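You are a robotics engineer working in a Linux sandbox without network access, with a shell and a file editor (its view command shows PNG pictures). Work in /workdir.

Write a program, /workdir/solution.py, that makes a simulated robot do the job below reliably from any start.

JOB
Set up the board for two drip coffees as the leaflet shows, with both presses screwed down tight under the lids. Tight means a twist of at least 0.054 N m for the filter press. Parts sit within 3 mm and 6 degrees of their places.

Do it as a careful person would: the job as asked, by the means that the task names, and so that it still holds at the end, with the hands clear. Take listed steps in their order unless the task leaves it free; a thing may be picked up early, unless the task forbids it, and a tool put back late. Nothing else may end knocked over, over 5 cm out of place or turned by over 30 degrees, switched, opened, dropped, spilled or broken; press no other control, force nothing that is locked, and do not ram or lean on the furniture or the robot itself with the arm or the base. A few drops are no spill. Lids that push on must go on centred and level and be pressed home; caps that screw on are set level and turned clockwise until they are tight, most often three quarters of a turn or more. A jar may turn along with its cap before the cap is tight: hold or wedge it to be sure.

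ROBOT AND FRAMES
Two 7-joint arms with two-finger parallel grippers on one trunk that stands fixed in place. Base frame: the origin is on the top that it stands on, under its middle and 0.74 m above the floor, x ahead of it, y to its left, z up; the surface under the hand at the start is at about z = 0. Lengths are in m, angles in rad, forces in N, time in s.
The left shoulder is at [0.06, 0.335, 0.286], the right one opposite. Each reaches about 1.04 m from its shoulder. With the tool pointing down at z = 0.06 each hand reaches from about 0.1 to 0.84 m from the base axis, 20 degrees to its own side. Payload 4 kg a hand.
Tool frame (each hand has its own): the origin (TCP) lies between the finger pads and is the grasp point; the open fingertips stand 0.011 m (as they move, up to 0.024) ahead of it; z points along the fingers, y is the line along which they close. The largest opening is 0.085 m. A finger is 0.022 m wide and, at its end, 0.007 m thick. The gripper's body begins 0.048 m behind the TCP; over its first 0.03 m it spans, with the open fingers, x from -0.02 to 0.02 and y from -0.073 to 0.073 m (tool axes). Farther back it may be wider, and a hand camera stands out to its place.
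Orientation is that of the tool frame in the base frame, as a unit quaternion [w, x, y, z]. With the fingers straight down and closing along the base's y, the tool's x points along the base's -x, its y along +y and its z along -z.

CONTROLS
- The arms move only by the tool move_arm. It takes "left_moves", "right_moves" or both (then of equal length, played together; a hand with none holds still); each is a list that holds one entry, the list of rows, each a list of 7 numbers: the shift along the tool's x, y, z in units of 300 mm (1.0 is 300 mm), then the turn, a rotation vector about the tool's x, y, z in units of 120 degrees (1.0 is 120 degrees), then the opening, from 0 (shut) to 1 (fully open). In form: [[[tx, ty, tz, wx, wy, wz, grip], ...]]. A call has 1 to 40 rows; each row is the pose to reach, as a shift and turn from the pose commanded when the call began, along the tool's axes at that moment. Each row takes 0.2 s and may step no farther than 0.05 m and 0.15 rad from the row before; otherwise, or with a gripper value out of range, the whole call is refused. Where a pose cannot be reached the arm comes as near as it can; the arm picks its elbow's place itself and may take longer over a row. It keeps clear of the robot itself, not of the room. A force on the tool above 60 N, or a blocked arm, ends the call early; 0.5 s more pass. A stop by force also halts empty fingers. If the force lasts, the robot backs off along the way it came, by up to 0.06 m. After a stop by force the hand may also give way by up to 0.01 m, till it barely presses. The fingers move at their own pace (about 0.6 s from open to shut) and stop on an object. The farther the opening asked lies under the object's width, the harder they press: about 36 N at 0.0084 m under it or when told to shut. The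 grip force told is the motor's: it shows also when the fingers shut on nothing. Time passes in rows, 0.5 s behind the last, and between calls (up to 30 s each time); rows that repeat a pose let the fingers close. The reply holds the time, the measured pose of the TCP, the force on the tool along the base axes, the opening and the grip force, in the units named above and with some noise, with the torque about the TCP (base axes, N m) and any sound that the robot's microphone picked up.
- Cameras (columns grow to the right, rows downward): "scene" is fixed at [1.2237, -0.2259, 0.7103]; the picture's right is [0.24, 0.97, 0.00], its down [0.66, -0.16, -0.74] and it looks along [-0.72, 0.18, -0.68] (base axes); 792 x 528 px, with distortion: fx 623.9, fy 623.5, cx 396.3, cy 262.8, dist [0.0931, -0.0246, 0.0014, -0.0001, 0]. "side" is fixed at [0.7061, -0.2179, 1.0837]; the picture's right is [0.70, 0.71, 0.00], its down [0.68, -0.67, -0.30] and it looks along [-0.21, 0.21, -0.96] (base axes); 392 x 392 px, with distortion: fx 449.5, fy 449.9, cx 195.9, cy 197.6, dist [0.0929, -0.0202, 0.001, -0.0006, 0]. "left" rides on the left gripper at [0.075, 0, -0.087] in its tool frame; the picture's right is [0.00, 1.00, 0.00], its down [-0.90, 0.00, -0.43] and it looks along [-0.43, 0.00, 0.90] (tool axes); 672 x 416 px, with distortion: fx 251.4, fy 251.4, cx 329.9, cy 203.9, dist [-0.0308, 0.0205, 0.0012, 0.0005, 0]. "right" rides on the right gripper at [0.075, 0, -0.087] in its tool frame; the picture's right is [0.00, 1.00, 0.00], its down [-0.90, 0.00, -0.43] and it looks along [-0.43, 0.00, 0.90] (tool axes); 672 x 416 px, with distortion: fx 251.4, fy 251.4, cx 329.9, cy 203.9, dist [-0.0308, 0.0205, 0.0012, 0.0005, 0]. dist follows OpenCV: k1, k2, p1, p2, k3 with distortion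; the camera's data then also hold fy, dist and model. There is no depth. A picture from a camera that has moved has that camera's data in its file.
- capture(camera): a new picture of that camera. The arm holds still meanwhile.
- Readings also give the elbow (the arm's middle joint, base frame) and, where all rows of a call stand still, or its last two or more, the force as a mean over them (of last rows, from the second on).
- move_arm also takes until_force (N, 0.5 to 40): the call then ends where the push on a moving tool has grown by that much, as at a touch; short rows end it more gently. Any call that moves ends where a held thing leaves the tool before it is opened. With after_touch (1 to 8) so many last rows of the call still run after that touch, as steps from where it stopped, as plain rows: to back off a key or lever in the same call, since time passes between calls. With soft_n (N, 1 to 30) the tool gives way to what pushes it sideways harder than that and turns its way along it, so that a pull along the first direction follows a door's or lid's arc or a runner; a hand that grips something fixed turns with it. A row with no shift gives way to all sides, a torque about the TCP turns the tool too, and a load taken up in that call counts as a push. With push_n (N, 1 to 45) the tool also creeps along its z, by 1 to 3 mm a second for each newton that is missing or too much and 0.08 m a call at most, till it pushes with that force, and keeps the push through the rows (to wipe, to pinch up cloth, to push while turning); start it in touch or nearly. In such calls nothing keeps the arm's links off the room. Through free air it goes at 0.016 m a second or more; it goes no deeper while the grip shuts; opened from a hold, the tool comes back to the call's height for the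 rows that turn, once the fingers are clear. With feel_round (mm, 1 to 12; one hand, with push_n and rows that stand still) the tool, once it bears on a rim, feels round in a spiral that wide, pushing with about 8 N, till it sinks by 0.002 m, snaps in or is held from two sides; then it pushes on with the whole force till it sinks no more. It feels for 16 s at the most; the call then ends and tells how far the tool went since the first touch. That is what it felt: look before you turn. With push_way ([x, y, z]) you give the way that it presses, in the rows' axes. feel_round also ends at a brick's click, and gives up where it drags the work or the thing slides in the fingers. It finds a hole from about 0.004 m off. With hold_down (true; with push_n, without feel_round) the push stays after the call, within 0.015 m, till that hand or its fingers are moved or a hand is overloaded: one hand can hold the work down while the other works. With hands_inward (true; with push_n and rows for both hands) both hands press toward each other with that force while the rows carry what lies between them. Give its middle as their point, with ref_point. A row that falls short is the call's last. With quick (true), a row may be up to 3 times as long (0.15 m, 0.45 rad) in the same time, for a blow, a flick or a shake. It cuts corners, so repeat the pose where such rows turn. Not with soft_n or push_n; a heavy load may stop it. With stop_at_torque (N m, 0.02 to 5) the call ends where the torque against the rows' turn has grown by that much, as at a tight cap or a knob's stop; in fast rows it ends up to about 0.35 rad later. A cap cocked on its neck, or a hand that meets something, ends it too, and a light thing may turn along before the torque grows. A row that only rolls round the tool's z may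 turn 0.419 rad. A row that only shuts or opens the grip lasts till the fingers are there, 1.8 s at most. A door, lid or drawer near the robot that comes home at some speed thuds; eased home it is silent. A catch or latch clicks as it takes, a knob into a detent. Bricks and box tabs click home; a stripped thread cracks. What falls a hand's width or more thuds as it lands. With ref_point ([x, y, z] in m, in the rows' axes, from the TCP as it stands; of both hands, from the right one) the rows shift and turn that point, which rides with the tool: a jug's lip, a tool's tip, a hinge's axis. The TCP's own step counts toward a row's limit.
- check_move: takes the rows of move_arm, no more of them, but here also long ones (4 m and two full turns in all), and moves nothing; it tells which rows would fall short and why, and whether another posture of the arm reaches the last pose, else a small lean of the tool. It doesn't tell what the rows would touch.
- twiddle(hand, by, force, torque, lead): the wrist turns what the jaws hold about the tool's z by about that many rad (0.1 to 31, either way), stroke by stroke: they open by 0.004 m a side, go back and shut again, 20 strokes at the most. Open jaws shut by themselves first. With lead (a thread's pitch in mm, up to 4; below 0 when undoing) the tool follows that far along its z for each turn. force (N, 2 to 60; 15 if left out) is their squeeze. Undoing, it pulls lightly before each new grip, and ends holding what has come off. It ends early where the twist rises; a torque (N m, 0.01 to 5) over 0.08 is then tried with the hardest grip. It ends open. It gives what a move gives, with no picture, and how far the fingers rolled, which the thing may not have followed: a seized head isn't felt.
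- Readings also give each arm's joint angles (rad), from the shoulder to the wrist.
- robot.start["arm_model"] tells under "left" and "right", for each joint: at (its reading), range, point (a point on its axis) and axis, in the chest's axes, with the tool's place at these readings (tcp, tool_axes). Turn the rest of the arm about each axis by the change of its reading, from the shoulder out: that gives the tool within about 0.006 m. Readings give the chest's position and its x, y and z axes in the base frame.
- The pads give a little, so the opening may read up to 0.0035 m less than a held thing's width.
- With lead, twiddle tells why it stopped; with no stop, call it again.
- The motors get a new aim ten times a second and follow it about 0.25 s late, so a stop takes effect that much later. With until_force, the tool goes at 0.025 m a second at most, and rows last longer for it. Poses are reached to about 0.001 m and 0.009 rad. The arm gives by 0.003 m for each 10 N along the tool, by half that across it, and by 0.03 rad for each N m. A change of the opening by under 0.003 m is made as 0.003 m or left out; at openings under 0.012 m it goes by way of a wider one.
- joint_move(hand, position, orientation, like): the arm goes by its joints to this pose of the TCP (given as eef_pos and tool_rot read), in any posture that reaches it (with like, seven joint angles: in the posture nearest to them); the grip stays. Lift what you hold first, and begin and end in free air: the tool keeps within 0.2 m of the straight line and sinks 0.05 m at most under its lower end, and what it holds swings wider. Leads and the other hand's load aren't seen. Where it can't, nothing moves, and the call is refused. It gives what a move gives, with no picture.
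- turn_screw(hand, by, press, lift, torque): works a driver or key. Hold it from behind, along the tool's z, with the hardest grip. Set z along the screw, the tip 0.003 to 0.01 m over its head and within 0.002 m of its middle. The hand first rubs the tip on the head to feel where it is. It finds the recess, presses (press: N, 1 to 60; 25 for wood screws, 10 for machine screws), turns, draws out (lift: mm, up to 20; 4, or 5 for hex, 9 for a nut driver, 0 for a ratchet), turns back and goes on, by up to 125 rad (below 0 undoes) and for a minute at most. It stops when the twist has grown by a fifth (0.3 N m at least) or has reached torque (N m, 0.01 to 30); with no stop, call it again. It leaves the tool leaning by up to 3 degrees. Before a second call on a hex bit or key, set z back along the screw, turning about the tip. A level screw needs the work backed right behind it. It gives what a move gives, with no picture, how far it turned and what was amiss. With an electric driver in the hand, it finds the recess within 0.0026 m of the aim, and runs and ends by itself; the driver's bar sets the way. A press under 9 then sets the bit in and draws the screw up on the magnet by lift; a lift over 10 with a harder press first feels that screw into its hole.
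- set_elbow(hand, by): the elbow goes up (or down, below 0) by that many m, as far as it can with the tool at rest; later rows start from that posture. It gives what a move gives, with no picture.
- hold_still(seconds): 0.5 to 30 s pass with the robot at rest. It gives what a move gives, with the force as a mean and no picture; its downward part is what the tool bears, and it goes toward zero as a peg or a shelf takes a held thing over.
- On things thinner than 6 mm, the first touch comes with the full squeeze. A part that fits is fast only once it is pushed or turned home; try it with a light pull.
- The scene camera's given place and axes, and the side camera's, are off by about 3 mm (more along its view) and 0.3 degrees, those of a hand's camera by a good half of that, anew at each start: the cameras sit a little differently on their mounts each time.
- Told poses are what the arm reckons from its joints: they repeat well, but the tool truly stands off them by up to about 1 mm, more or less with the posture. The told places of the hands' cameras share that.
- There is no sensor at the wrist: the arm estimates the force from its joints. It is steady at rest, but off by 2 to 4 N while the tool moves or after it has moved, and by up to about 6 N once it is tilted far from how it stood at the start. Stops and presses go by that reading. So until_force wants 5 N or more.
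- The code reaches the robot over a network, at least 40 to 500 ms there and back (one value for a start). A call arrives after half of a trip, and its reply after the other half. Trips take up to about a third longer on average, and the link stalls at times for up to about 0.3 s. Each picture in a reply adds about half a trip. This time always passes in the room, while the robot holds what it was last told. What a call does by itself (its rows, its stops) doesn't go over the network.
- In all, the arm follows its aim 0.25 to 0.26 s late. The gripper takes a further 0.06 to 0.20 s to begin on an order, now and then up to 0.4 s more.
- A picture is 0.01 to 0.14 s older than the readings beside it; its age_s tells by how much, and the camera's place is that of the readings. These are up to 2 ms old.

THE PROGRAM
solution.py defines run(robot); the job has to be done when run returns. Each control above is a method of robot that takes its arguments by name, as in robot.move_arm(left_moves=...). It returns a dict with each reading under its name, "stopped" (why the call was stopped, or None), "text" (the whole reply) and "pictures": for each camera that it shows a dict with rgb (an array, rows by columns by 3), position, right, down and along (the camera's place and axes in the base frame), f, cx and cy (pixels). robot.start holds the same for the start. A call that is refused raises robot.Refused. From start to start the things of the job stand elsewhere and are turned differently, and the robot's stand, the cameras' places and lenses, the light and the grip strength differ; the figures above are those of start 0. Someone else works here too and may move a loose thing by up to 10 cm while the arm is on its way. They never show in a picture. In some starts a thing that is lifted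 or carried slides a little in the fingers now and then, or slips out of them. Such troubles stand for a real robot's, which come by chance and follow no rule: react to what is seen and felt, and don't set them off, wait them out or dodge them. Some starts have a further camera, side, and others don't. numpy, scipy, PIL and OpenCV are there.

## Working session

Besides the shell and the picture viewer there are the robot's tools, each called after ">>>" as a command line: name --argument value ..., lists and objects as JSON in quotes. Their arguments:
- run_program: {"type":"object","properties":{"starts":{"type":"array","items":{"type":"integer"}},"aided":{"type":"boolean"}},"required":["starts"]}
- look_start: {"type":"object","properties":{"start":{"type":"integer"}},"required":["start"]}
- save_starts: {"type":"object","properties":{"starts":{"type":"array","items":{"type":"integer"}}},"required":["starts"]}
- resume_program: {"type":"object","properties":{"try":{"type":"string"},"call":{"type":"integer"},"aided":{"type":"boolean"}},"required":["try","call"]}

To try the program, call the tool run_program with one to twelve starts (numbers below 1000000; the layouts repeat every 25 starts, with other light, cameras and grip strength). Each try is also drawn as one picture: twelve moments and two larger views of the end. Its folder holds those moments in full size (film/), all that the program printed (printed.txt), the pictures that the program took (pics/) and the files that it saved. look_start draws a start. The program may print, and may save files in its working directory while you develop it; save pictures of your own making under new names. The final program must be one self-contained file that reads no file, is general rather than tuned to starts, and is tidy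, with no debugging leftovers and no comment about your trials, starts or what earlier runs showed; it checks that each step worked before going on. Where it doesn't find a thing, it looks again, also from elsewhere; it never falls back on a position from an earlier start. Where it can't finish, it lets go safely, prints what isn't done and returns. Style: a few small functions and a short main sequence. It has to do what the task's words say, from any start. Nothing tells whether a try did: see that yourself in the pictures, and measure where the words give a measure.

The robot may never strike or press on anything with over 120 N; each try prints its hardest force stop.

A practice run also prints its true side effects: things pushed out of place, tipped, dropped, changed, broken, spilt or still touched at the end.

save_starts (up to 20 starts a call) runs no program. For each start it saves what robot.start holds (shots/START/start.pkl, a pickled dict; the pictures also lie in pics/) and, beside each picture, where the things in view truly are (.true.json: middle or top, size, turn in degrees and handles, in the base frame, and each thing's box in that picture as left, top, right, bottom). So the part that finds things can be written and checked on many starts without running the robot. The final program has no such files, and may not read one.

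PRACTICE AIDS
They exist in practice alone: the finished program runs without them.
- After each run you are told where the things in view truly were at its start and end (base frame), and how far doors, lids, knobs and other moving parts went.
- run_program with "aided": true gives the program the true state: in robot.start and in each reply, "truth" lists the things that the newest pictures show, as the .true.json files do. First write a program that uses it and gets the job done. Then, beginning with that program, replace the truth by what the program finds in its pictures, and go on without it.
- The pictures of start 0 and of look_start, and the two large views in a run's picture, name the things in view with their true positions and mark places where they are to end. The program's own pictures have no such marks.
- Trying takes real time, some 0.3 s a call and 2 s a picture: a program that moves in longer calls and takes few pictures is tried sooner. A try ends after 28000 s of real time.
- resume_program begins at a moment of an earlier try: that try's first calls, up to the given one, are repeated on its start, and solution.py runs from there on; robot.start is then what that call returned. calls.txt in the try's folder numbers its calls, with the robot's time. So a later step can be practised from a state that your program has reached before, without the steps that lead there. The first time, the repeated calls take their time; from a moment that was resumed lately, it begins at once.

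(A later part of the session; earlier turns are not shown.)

```bash
cd /workdir && ls -la . dev runs | head -120 && cat mk_truth.sh && cat dev/p0_head.py dev/p1_geom.py
```

```text
.:
total 432
drwxr-xr-x  9 agent agent   4096 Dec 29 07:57 .
drwxr-xr-x 22 root  root    4096 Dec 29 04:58 ..
drwxr-xr-x  2 agent agent   4096 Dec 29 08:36 dev
drwxr-xr-x  2 agent agent   4096 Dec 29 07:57 dev_v1
-rw-r--r--  1 agent agent    806 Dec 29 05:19 lay.py
-rw-r--r--  1 agent agent 357569 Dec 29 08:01 log.pkl
-rw-r--r--  1 agent agent    122 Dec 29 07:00 mk_truth.sh
drwxr-xr-x  2 agent agent   4096 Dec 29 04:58 pics
drwxr-xr-x 35 agent agent   4096 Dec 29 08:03 runs
drwxr-xr-x 42 agent agent   4096 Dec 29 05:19 shots
-rw-r--r--  1 agent agent  36676 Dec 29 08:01 solution.py
drwxr-xr-x  3 agent agent   4096 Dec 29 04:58 start0
drwxr-xr-x  2 agent agent   4096 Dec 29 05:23 v

dev:
total 96
drwxr-xr-x 2 agent agent  4096 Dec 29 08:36 .
drwxr-xr-x 9 agent agent  4096 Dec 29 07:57 ..
-rw-r--r-- 1 agent agent  4107 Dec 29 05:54 base.py
-rw-r--r-- 1 agent agent   834 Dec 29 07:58 dbg.py
-rw-r--r-- 1 agent agent  1495 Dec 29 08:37 ev.py
-rw-r--r-- 1 agent agent   987 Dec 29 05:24 k0.py
-rw-r--r-- 1 agent agent  1377 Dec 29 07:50 lg.py
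-rw-r--r-- 1 agent agent  4900 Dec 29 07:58 mock.py
-rw-r--r-- 1 agent agent  3168 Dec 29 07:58 p0_head.py
-rw-r--r-- 1 agent agent  5893 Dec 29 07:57 p1_geom.py
-rw-r--r-- 1 agent agent  2033 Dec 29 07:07 p2_truth.py
-rw-r--r-- 1 agent agent 10525 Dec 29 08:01 p3_arm.py
-rw-r--r-- 1 agent agent 13380 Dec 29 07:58 p4_skills.py
-rw-r--r-- 1 agent agent  1677 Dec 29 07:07 p9_dev.py
-rw-r--r-- 1 agent agent   983 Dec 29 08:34 scr.py
-rw-r--r-- 1 agent agent  1949 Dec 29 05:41 vis.py

runs:
total 140
drwxr-xr-x 35 agent agent 4096 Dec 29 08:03 .
drwxr-xr-x  9 agent agent 4096 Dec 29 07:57 ..
drwxr-xr-x  4 agent agent 4096 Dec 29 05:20 003_start0
drwxr-xr-x  4 agent agent 4096 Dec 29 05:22 004_start0
drwxr-xr-x  4 agent agent 4096 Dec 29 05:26 005_start0
drwxr-xr-x  4 agent agent 4096 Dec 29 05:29 006_start0
drwxr-xr-x  4 agent agent 4096 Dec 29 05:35 007_start0
drwxr-xr-x  4 agent agent 4096 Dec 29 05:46 008_start0
drwxr-xr-x  4 agent agent 4096 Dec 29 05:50 009_start0
drwxr-xr-x  4 agent agent 4096 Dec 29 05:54 010_start0
drwxr-xr-x  4 agent agent 4096 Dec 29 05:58 011_start0
drwxr-xr-x  4 agent agent 4096 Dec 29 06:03 012_start0
drwxr-xr-x  3 agent agent 4096 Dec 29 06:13 013_start0
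drwxr-xr-x  3 agent agent 4096 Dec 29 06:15 014_start0
drwxr-xr-x  4 agent agent 4096 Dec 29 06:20 015_start0
drwxr-xr-x  4 agent agent 4096 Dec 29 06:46 016_start0
drwxr-xr-x  4 agent agent 4096 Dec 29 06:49 017_start0
drwxr-xr-x  4 agent agent 4096 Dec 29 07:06 018_start0
drwxr-xr-x  4 agent agent 4096 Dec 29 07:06 018_start9
drwxr-xr-x  4 agent agent 4096 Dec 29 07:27 019_start0
drwxr-xr-x  4 agent agent 4096 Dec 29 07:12 019_start9
drwxr-xr-x  4 agent agent 4096 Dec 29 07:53 020_start0
drwxr-xr-x  4 agent agent 4096 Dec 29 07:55 021_start0
drwxr-xr-x  4 agent agent 4096 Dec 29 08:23 022_start1
drwxr-xr-x  4 agent agent 4096 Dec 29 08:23 022_start12
drwxr-xr-x  4 agent agent 4096 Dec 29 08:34 022_start15
drwxr-xr-x  4 agent agent 4096 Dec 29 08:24 022_start17
drwxr-xr-x  4 agent agent 4096 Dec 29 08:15 022_start18
drwxr-xr-x  4 agent agent 4096 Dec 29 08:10 022_start2
drwxr-xr-x  4 agent agent 4096 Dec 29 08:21 022_start21
drwxr-xr-x  4 agent agent 4096 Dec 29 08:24 022_start3
drwxr-xr-x  4 agent agent 4096 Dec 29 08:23 022_start5
drwxr-xr-x  4 agent agent 4096 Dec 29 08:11 022_start7
drwxr-xr-x  4 agent agent 4096 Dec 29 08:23 022_start8
drwxr-xr-x  4 agent agent 4096 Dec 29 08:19 022_start9
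cd /workdir; cat dev/p0_head.py dev/p1_geom.py dev/p2_truth.py dev/p3_arm.py dev/p4_skills.py dev/p9_dev.py > solution.py
"""Set up the board for two drip coffees: tin, glasses, plates, chambers, presses, lids.

A pose is [x, y, z, heading, tilt]: the fingers close level and across the heading, the
hand camera stands out along it, and the tool leans from the vertical towards it by tilt.
Lengths are in m and angles in rad.
"""
from collections import namedtuple
from dataclasses import dataclass, field

import cv2
import numpy as np
from scipy.optimize import least_squares
from scipy.spatial.transform import Rotation

# width: between the pads; tips: lowest fingertip height over the part's foot; seat: height
# of its foot once assembled; rings: (radius, height) of the edges that show from above.
Kind = namedtuple("Kind", "radius height width tips seat rings")
KINDS = {
    "tin": Kind(0.024, 0.046, 0.048, 0.026, 0.012, [(0.024, 0.046)]),
    "glass": Kind(0.029, 0.072, 0.057, 0.046, 0.012, [(0.029, 0.072)]),
    "plate": Kind(0.038, 0.018, 0.058, 0.009, 0.078, [(0.038, 0.008), (0.029, 0.0175)]),
    "chamber": Kind(0.037, 0.055, 0.051, 0.035, 0.086, [(0.0255, 0.055)]),
    "press": Kind(0.022, 0.045, 0.016, 0.035, 0.1075, [(0.022, 0.002), (0.008, 0.045)]),
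    "lid": Kind(0.028, 0.033, 0.015, 0.023, 0.136, [(0.028, 0.007), (0.0075, 0.033)]),
}
STEPS = [("tin", 0)] + [(name, slot) for name in list(KINDS)[1:] for slot in (-1, 1)]
BOARD = np.array([0.135, 0.05, 0.02])      # half length, half width, top
PITCH = 0.085                              # from recess to recess
LEAFLET = np.array([0.21, 0.097, 0.265])   # half length, half depth, top
HANDLE_TOP = 0.047                         # over the chamber's foot
THREAD = 8 * np.pi                         # turn of a press from its first bite to its stop

SHOULDERS = {"left": np.array([0.06, 0.33, 0.286]), "right": np.array([0.06, -0.33, 0.286])}
UPPER_ARM, FOREARM, HAND = 0.4208, 0.3143, 0.3095
SPAN = (0.255, 0.728)                      # from shoulder to wrist
JOINT_LIMITS = np.array([(-2.8, -0.18, 0.28, -2, -1.95, -2.1), (2.8, 2.0, 2.5, 2, 1.95, 2.1)])
STIFFNESS = 2300                           # N/m along the tool
FULL_OPENING = 0.085
LENS, SIGHT = np.array([0.075, 0, -0.087]), np.array([-0.43, 0, 0.9])   # hand camera, tool frame
HOVER = 0.09
RIM_GRIP = 0.1675                          # TCP height on a press's knob, fingertips over the rim
TILTS = np.radians([0, 10, 20, 30, 38, 45, 51, 57, -10, -20, -30])
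UP = np.array([0, 0, 1.0, 0, 0])
TURN = np.array([0, 0, 0, 1.0, 0])
# The robot's post, pole and arm columns as upright cylinders: x, y, z, radius, half height.
TRUNK = ([(0, 0, 0, 0.055, 0.09), (0.045, 0, 0, 0.035, 0.09), (-0.06, 0, 0, 0.04, 0.09)]
         + [(0.018 - 0.23 * z, 0, z, 0.024, 0.03) for z in np.arange(0.11, 0.8, 0.06)]
         + [(x, y, 0, 0.06, 0.36) for x, y, _ in SHOULDERS.values()])


class Trouble(Exception):
    """A step did not work out."""


@dataclass(eq=False)
class Part:
    name: str
    foot: np.ndarray
    yaw: float = 0.0
    slot: int = None                       # the recess it is assembled in, if any
    turned: float = 0.0                    # how far a press has been screwed in

    @property
    def kind(self):
        return KINDS[self.name]


# ---------------------------------------------------------------- geometry

def wrap(angle, period=2 * np.pi):
    return (angle + period / 2) % period - period / 2


def direction(angle):
    return np.stack([np.cos(angle), np.sin(angle), np.zeros_like(angle)], -1)


def on_table(place, points):
    """Points given in the frame [x, y, yaw] of a thing on the table, in the base frame."""
    place, points = np.asarray(place, float)[..., None, :], np.asarray(points, float)
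    along, across = direction(place[..., 2]), direction(place[..., 2] + np.pi / 2)
    return place * [1, 1, 0] + points[:, :1] * along + points[:, 1:2] * across + points * [0, 0, 1]


def tool_axes(poses):
    """The tool's x, y and z as the columns of a matrix for each pose."""
    ahead, tilt, up = direction(poses[..., 3]), poses[..., 4:5], UP[:3]
    x, z = ahead * np.cos(tilt) + up * np.sin(tilt), ahead * np.sin(tilt) - up * np.cos(tilt)
    return np.stack([x, np.cross(z, x), z], -1)


def backed_off(poses, by):
    out = np.array(poses, float)
    out[..., :3] -= by * tool_axes(out)[..., 2]
    return out


def finger_lead(opening):
    """How far the fingertips stand ahead of the TCP."""
    return np.sqrt(0.057 ** 2 - ((opening - 0.0118) / 2) ** 2) - 0.0327


def to_polar(side, poses):
    """Azimuth, radius and height of the wrist from the shoulder, relative heading, tilt."""
    x, y, z = np.moveaxis(backed_off(poses, HAND)[..., :3] - SHOULDERS[side], -1, 0)
    azimuth = np.arctan2(y, x)
    return np.stack([azimuth, np.hypot(x, y), z, wrap(poses[..., 3] - azimuth), poses[..., 4]], -1)


def from_polar(side, polar):
    azimuth, radius, z, turn, tilt = np.moveaxis(np.asarray(polar, float), -1, 0)
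    x, y, shoulder_z = SHOULDERS[side]
    wrist = [x + radius * np.cos(azimuth), y + radius * np.sin(azimuth), shoulder_z + z]
    return backed_off(np.stack(wrist + [azimuth + turn, tilt], -1), -HAND)


def within_span(polar):
    """Polar poses with the radius cut to what the arm spans without leaning backwards."""
    polar = np.array(polar)
    z = polar[:, 2]
    near, far, upright = np.sqrt(np.maximum(
        [(SPAN[0] + 0.001) ** 2 - z ** 2, (SPAN[1] - 0.001) ** 2 - z ** 2, FOREARM ** 2 - (z - 0.415) ** 2], 0))
    polar[:, 1] = np.clip(polar[:, 1], np.maximum(near, upright - 0.07), far)
    return polar


def posture(side, poses):
    """Joint angles for poses, with the elbow up: the third joint stays at zero and is left out."""
    azimuth, radius, z = to_polar(side, poses)[:, :3].T
    cosine = (radius ** 2 + z ** 2 - UPPER_ARM ** 2 - FOREARM ** 2) / (2 * UPPER_ARM * FOREARM)
    elbow = np.arccos(np.clip(cosine, -1, 1))
    shoulder = np.arctan2(radius, z) - np.arctan2(FOREARM * np.sin(elbow), UPPER_ARM + FOREARM * np.cos(elbow))
    forearm = Rotation.from_euler("ZY", np.c_[azimuth, shoulder + elbow])
    wrist = (forearm.inv() * Rotation.from_matrix(tool_axes(poses) * [-1, -1, 1])).as_euler("ZYZ")
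    flipped = abs(wrist[:, 0]) > np.pi / 2
    wrist[flipped] = wrap(wrist[flipped] * [1, -1, 1] + [np.pi, 0, np.pi])
    return np.c_[azimuth, shoulder, elbow, wrist]


def limbs(side, joints):
    """Elbow, wrist, TCP and the tool's axes for joint angles."""
    upper_arm = Rotation.from_euler("ZY", joints[:, :2])
    forearm = upper_arm * Rotation.from_euler("Y", joints[:, 2:3])
    axes = (forearm * Rotation.from_euler("ZYZ", joints[:, 3:])).as_matrix() * [-1, -1, 1]
    elbow = SHOULDERS[side] + upper_arm.apply([0, 0, UPPER_ARM])
    wrist = elbow + forearm.apply([0, 0, FOREARM])
    return elbow, wrist, wrist + HAND * axes[:, :, 2], axes


def hand_balls(opening):
    """Balls (x, y, z, radius) in the tool frame that cover fingers, links, body and camera."""
    tip, pad, link = finger_lead(opening), opening / 2 + 0.006, 0.042 + 0.27 * opening
    balls = [(x, s * pad, tip - z, 0.008)
             for s in (-1, 1) for x in (-0.005, 0.005) for z in (0.008, 0.022)]
    balls += [(0, s * (pad + 0.004), tip - 0.04, 0.016) for s in (-1, 1)]
    balls += [(0, s * (link - 0.005), z, 0.021) for s in (-1, 1) for z in (-0.05, -0.075)]
    balls += [(0, 0, -0.075, 0.03), (0.07, 0, -0.1, 0.026), (-0.035, 0, -0.1, 0.028)]
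    balls += [(0.055, y, -0.15, 0.028) for y in (-0.028, 0.028)]
    balls += [(0, 0, z, 0.05) for z in np.linspace(-0.125, -HAND, 4)]
    return np.array(balls)


def arm_balls(side, joints, balls):
    """Centres and radii in the base frame of the hand's balls, followed by the arm's."""
    elbow, wrist, tcp, axes = limbs(side, joints)
    hand = tcp[:, None] + balls[:, :3] @ axes.transpose(0, 2, 1)
    links = [SHOULDERS[side] + t * (elbow - SHOULDERS[side]) for t in (0.55, 0.7, 0.85, 1)]
    links += [elbow + t * (wrist - elbow) for t in (0.25, 0.5, 0.75)]
    return np.hstack([hand, np.stack(links, 1)]), np.r_[balls[:, 3], [0.05] * len(links)]


def faces(place, normals, offsets):
    """The planes of a convex block that stands at [x, y, yaw], as rows of normal and offset."""
    normals = on_table([0, 0, place[2]], normals)
    return np.c_[normals, offsets + normals[:, :2] @ place[:2]]


def grasp_poses(part, foot, headings, tilt, tips):
    """Poses that hold a part standing at foot, with the lowest finger corner at tips."""
    poses = np.stack(np.broadcast_arrays(*foot, headings, tilt), -1).astype(float)
    axes = tool_axes(poses)
    corner = 0.011 * np.clip(poses[..., 4:5] / 0.8, -1, 1)
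    poses[..., :3] += corner * axes[..., 0] - finger_lead(part.kind.width) * axes[..., 2]
    poses[..., 2] += tips + (0.011 - abs(corner[..., 0])) * abs(np.sin(poses[..., 4]))
    return poses


def tip_height(part, headings):
    """A chamber is held above its handles unless they point along the fingers' gap."""
    if part.name != "chamber":
        return np.full(np.shape(headings), part.kind.tips)
    return np.where(abs(wrap(headings - part.yaw, np.pi)) < 0.45, part.kind.tips, HANDLE_TOP)
```

```bash
cd /workdir && cat dev/p2_truth.py dev/p3_arm.py
```

```text
# ---- truth-based stand-ins for vision (development only)
NAMES={'tin':'condensed milk tin','glass':'coffee glass','plate':'drip plate','chamber':'filter chamber','press':'filter press','lid':'filter lid'}
class Dev:
    truth=[]; known={}; log=[]; robot=None
def note(reply):
    tr=reply.get('truth') or []
    Dev.truth=tr
    for t in tr:
        if t['name'].split()[-1] in('board','leaflet'): Dev.known[t['name'].split()[-1]]=np.array([*t['centre'][:2],np.radians(t['yaw'])])
def remounted(p,mount):
    p=dict(p); p['truth']=Dev.truth; return p
def find_leaflet(p): return Dev.known['leaflet']
def find_board(p):
    b=Dev.known['board'].copy(); b[2]=wrap(b[2],np.pi); return b
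def fit_mount(v,b): return np.zeros(6),find_board(0)
def find_parts(pictures,table):
    out={}
    for tr in [p.get('truth',[]) for p in pictures]+[Dev.truth,Dev.robot.start['truth']]:
        for t in tr:
            n=t['name'].split()[-1]
            if n in KINDS and t['foot_top_z'][0]<0.005 and not any(k[0]==n and np.hypot(k[1]-t['centre'][0],k[2]-t['centre'][1])<0.03 for k in out) and sum(k[0]==n for k in out)<2:
                out[(n,*t['centre'][:2])]=Part(n,np.array([*t['centre'][:2],0.]),np.radians(t['yaw']))
    return list(out.values())
def sight(picture,part,reach):
    c=[t for t in picture['truth'] if t['name']==NAMES[part.name] and abs(t['foot_top_z'][0]-part.foot[2])<0.008]
    if not c: return False
    t=min(c,key=lambda t:np.hypot(*(np.array(t['centre'][:2])-part.foot[:2])))
    if np.hypot(*(np.array(t['centre'][:2])-part.foot[:2]))>reach: return False
    part.foot=np.array([*t['centre'][:2],part.foot[2]]); part.yaw=np.radians(t['yaw']); return True
def sight_seat(picture,table,slot):
    old=table.board; table.board=find_board(0)
    if np.hypot(*(old-table.board)[:2])>0.005:
        for p in table.parts:
            if p.slot is not None: p.foot[:2]=table.recess(p.slot)[:2]
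    b=table.stack(slot)[-1:]
    if not b: return table.recess(slot)
    return b[0].foot if sight(picture,b[0],0.01) else None
# ---------------------------------------------------------------- the table and the arms

@dataclass
class Table:
    """Where things stand, as last seen. Board and leaflet are placed by [x, y, yaw]."""
    leaflet: np.ndarray
    board: np.ndarray
    free_points: list
    parts: list = field(default_factory=list)

    def recess(self, slot):
        return on_table(self.board, [(slot * PITCH, 0, 0)])[0]

    def stack(self, slot):
        return sorted((p for p in self.parts if p.slot == slot), key=lambda p: p.kind.seat)

    def loose(self, name=None):
        return [p for p in self.parts if p.slot is None and name in (None, p.name)]

    def blocks(self):
        """The board and the wedge of the leaflet, each as its planes."""
        sides = [(1, 0, 0), (-1, 0, 0), (0, 1, 0)]
        slope = np.array([0, -LEAFLET[2], 2 * LEAFLET[1]]) / np.hypot(LEAFLET[2], 2 * LEAFLET[1])
        reach = [*LEAFLET[[0, 0, 1, 2]], slope[2] * LEAFLET[2] / 2]
        return [faces(self.board, sides + [(0, -1, 0), (0, 0, 1)], BOARD[[0, 0, 1, 1, 2]]),
                faces(self.leaflet, sides + [(0, 0, 1), slope], reach)]

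    def walls(self):
        """Where walls may be: behind the leaflet, and past the outermost things at both ends."""
        along = (np.array(self.free_points) - self.leaflet * [1, 1, 0]) @ direction(self.leaflet[2])
        ends = [max(along.max(), LEAFLET[0]) + 0.125, max(-along.min(), LEAFLET[0]) + 0.125]
        return faces(self.leaflet, [(1, 0, 0), (-1, 0, 0), (0, 1, 0)], ends + [0.13])

    def gap(self, centres, radii, more=(), skip=None):
        """The gap between each ball and the nearest thing, but for parts that stand at skip."""
        parts = [p for p in self.parts if skip is None or np.hypot(*(p.foot - skip)[:2]) > 0.02]
        posts = np.array(TRUNK + list(more) + [(*p.foot, p.kind.radius, p.kind.height) for p in parts])
        x, y, z = np.moveaxis(centres[..., None, :] - posts[:, :3], -1, 0)
        gap = np.maximum(np.hypot(x, y) - posts[:, 3], abs(z) - posts[:, 4]).min(-1)
        for planes in self.blocks():
            gap = np.minimum(gap, (centres @ planes[:, :3].T - planes[:, 3]).max(-1))
        return gap - radii


class Arm:
    """One arm: its moves, its grip and its camera. The other arm rests while it works."""

    def __init__(self, robot, side, table):
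        self.robot, self.side, self.table = robot, side, table
        self.reply = robot.start
        self.aim = None                    # the pose last commanded, which rows start from
        self.opening = FULL_OPENING
        self.other = self.rest_pose = self.load = None
        self.resting = False
        self.load_offset = np.zeros(3)     # the held part's foot in the tool frame
        self.mount = np.zeros(6)           # the camera's error: shift and turn in its own axes

    def reading(self, name):
        return np.array(self.reply[f"{self.side}_{name}"])

    def pose(self):
        axes = Rotation.from_quat(np.roll(self.reading("tool_rot"), -1)).as_matrix()
        heading = np.arctan2(axes[0, 1], -axes[1, 1])
        return np.r_[self.reading("eef_pos"), heading, np.arctan2(axes[:, 2] @ direction(heading), -axes[2, 2])]

    def azimuth(self, point):
        x, y = np.moveaxis(np.asarray(point)[..., :2] - SHOULDERS[self.side][:2], -1, 0)
        return np.arctan2(y, x)

    def rows(self, poses):
        axes = tool_axes(self.aim)
        turns = Rotation.from_matrix(axes.T @ tool_axes(poses)).as_rotvec() / np.radians(120)
        grip = np.full(len(poses), self.opening / FULL_OPENING)
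        return {f"{self.side}_moves": [np.c_[(poses[:, :3] - self.aim[:3]) @ axes / 0.3, turns, grip].tolist()]}

    def move(self, path, step=0.045, **options):
        """Take the tool straight through one pose or several. Tell whether it got to the end."""
        self.resting = False
        path = np.vstack([self.aim, path])
        path[:, 3] = np.unwrap(path[:, 3])
        change = np.diff(path, axis=0)
        turns = np.linalg.norm(change[:, 3:], axis=1)
        length = np.r_[0, np.maximum(np.linalg.norm(change[:, :3], axis=1) / step, turns / 0.125).cumsum()]
        marks = np.linspace(0, length[-1], int(length[-1]) + 2)[1:]
        poses = np.stack([np.interp(marks, length, column) for column in path.T], 1)
        for part in np.array_split(poses, -(-len(poses) // (40 if turns.sum() < 2.9 else 22))):
            self.reply = self.robot.move_arm(**self.rows(part), **options)
            if self.reply["stopped"]:
                line = np.linspace(self.aim, part[-1], 1000)
                miss = line - self.pose()
                self.aim = line[(np.linalg.norm(miss[:, :3], axis=1) + 0.02 * abs(wrap(miss[:, 3]))).argmin()]
                return False
            self.aim = part[-1]
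        return True

    def go(self, path, **options):
        if not self.move(path, **options):
            raise Trouble(f"the {self.side} arm was stopped on its way")

    def swing(self, joints):
        """Go to a posture by the joints, which keeps the elbow up."""
        _, _, (tcp,), (axes,) = limbs(self.side, joints[None])
        mirror = np.sign(SHOULDERS[self.side][1])
        like = np.insert(joints * [-mirror, 1, 1, mirror, 1, mirror], 2, 0)
        orientation = np.roll(Rotation.from_matrix(axes).as_quat(), 1)
        self.reply = self.robot.joint_move(hand=self.side, position=tcp.tolist(),
                                           orientation=orientation.tolist(), like=like.tolist())
        self.aim, self.resting = self.pose(), False
        if self.reply["stopped"]:
            raise Trouble(f"the {self.side} arm was stopped on its way")

    def grip(self, opening):
        self.opening = opening
        self.reply = self.robot.move_arm(**self.rows(self.aim[None]))

    def holds(self, part):
        return abs(self.reading("gripper_width") - part.kind.width) < 0.003

    def balls(self):
        if self.load is None:
            return hand_balls(self.opening)
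        kind = self.load.kind
        middle = self.load_offset + tool_axes(self.aim)[2] * kind.height / 2
        return np.vstack([hand_balls(kind.width), [*middle, np.hypot(kind.radius, kind.height / 2)]])

    def room(self, joints, balls, skip=None):
        """The least gap around hand and arm in each posture; negative where it can't be taken."""
        other = []
        if self.other.rest_pose is not None:
            other_joints = posture(self.other.side, self.other.rest_pose[None])
            (centres,), radii = arm_balls(self.other.side, other_joints, hand_balls(FULL_OPENING)[-8:])
            other = np.c_[centres, radii + 0.02, radii + 0.02]
        able = ((joints > JOINT_LIMITS[0]) & (joints < JOINT_LIMITS[1])).all(1)
        room = np.full(len(joints), -1.0)
        if able.any():
            centres, radii = arm_balls(self.side, joints[able], balls)
            walls = self.table.walls()
            to_walls = (walls[:, 3] - centres[:, :len(balls)] @ walls[:, :3].T).min(-1) - balls[:, 3]
            room[able] = np.c_[self.table.gap(centres, radii, other, skip), to_walls].min(1)
        return room

    def rank(self, ways, costs, balls, skip=None):
        """Those ways (a few poses each) that are free, with their costs, the best first."""
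        room = self.room(posture(self.side, ways.reshape(-1, 5)), balls, skip).reshape(len(ways), -1).min(1)
        costs = costs + 60 * np.maximum(0.02 - room, 0)
        return [(costs[i], ways[i]) for i in np.argsort(costs) if room[i] > 0.004]

    def route(self, goal):
        """Up, round the shoulder and down, as low and as straight as leaves room."""
        ends, balls = np.array([self.aim, goal]), self.balls()
        polar = to_polar(self.side, ends)
        enough = min(0.03, self.room(posture(self.side, ends), balls).min() - 0.003)
        best, best_room = None, min(0.008, enough)
        for radius in (None, 0.4, 0.3, 0.2):
            for height in (0.18, 0.24, 0.3, 0.36, 0.42):
                tops = polar + np.maximum(height - ends[:, 2:3], 0) * UP
                up, down = (from_polar(self.side, within_span(np.linspace(*leg, 10))) for leg in zip(polar, tops))
                level = height + HAND - SHOULDERS[self.side][2]
                tucked = [(azimuth, radius, level, turn, 0) for azimuth, _, _, turn, _ in polar if radius]
                vias = posture(self.side, from_polar(self.side, within_span([tops[0], *tucked, tops[1]])))
                sweep = np.linspace(vias[:-1], vias[1:], 30).reshape(-1, 6)
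                room = self.room(np.vstack([posture(self.side, np.vstack([up, down])), sweep]), balls).min()
                if room > best_room:
                    best, best_room = (up, vias, down[::-1]), room
                if room >= enough:
                    return best
        return best

    def follow(self, up, vias, down):
        if np.ptp(up, axis=0).max() > 0.004:
            self.go(up)
        for first, last in zip(vias, vias[1:]):
            for joints in np.linspace(first, last, int(np.linalg.norm((last - first)[:5]) / 1.1) + 2)[1:]:
                self.swing(joints)
        self.aim = down[0]
        if np.ptp(down, axis=0).max() > 0:
            self.go(down)

    def travel(self, ranked):
        """Go to the first pose of the best way that can be followed, and return that way."""
        if self.other.rest_pose is not None:
            self.other.rest()
        for _, way in ranked[:12]:
            try:
                if route := self.route(way[0]):
                    self.follow(*route)
                    if not self.robot.check_move(**self.rows(way)).get(f"{self.side} hand would fall short"):
                        return way
            except self.robot.Refused as refusal:
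                print("REFUSED", refusal)
                continue
        raise Trouble(f"the {self.side} arm finds no way")

    def unfold(self):
        """Turn the camera outwards, so that the wrist can roll either way, and go to rest."""
        position = self.pose()[:3] * [1, 1, 0] + [0, 0, 0.36]
        self.swing(posture(self.side, np.r_[position, self.azimuth(position), 0][None])[0])
        self.rest()

    def rest(self):
        """Wait high up, clear of the table and of the other arm."""
        if not self.resting:
            poses = from_polar(self.side, [(a, 0.27, 0.58, 0, np.pi / 2) for a in np.linspace(-0.9, 0.9, 13)])
            self.rest_pose = self.travel(self.rank(poses[:, None], abs(wrap(poses[:, 3])), self.balls()))[0]
            self.resting = True
```

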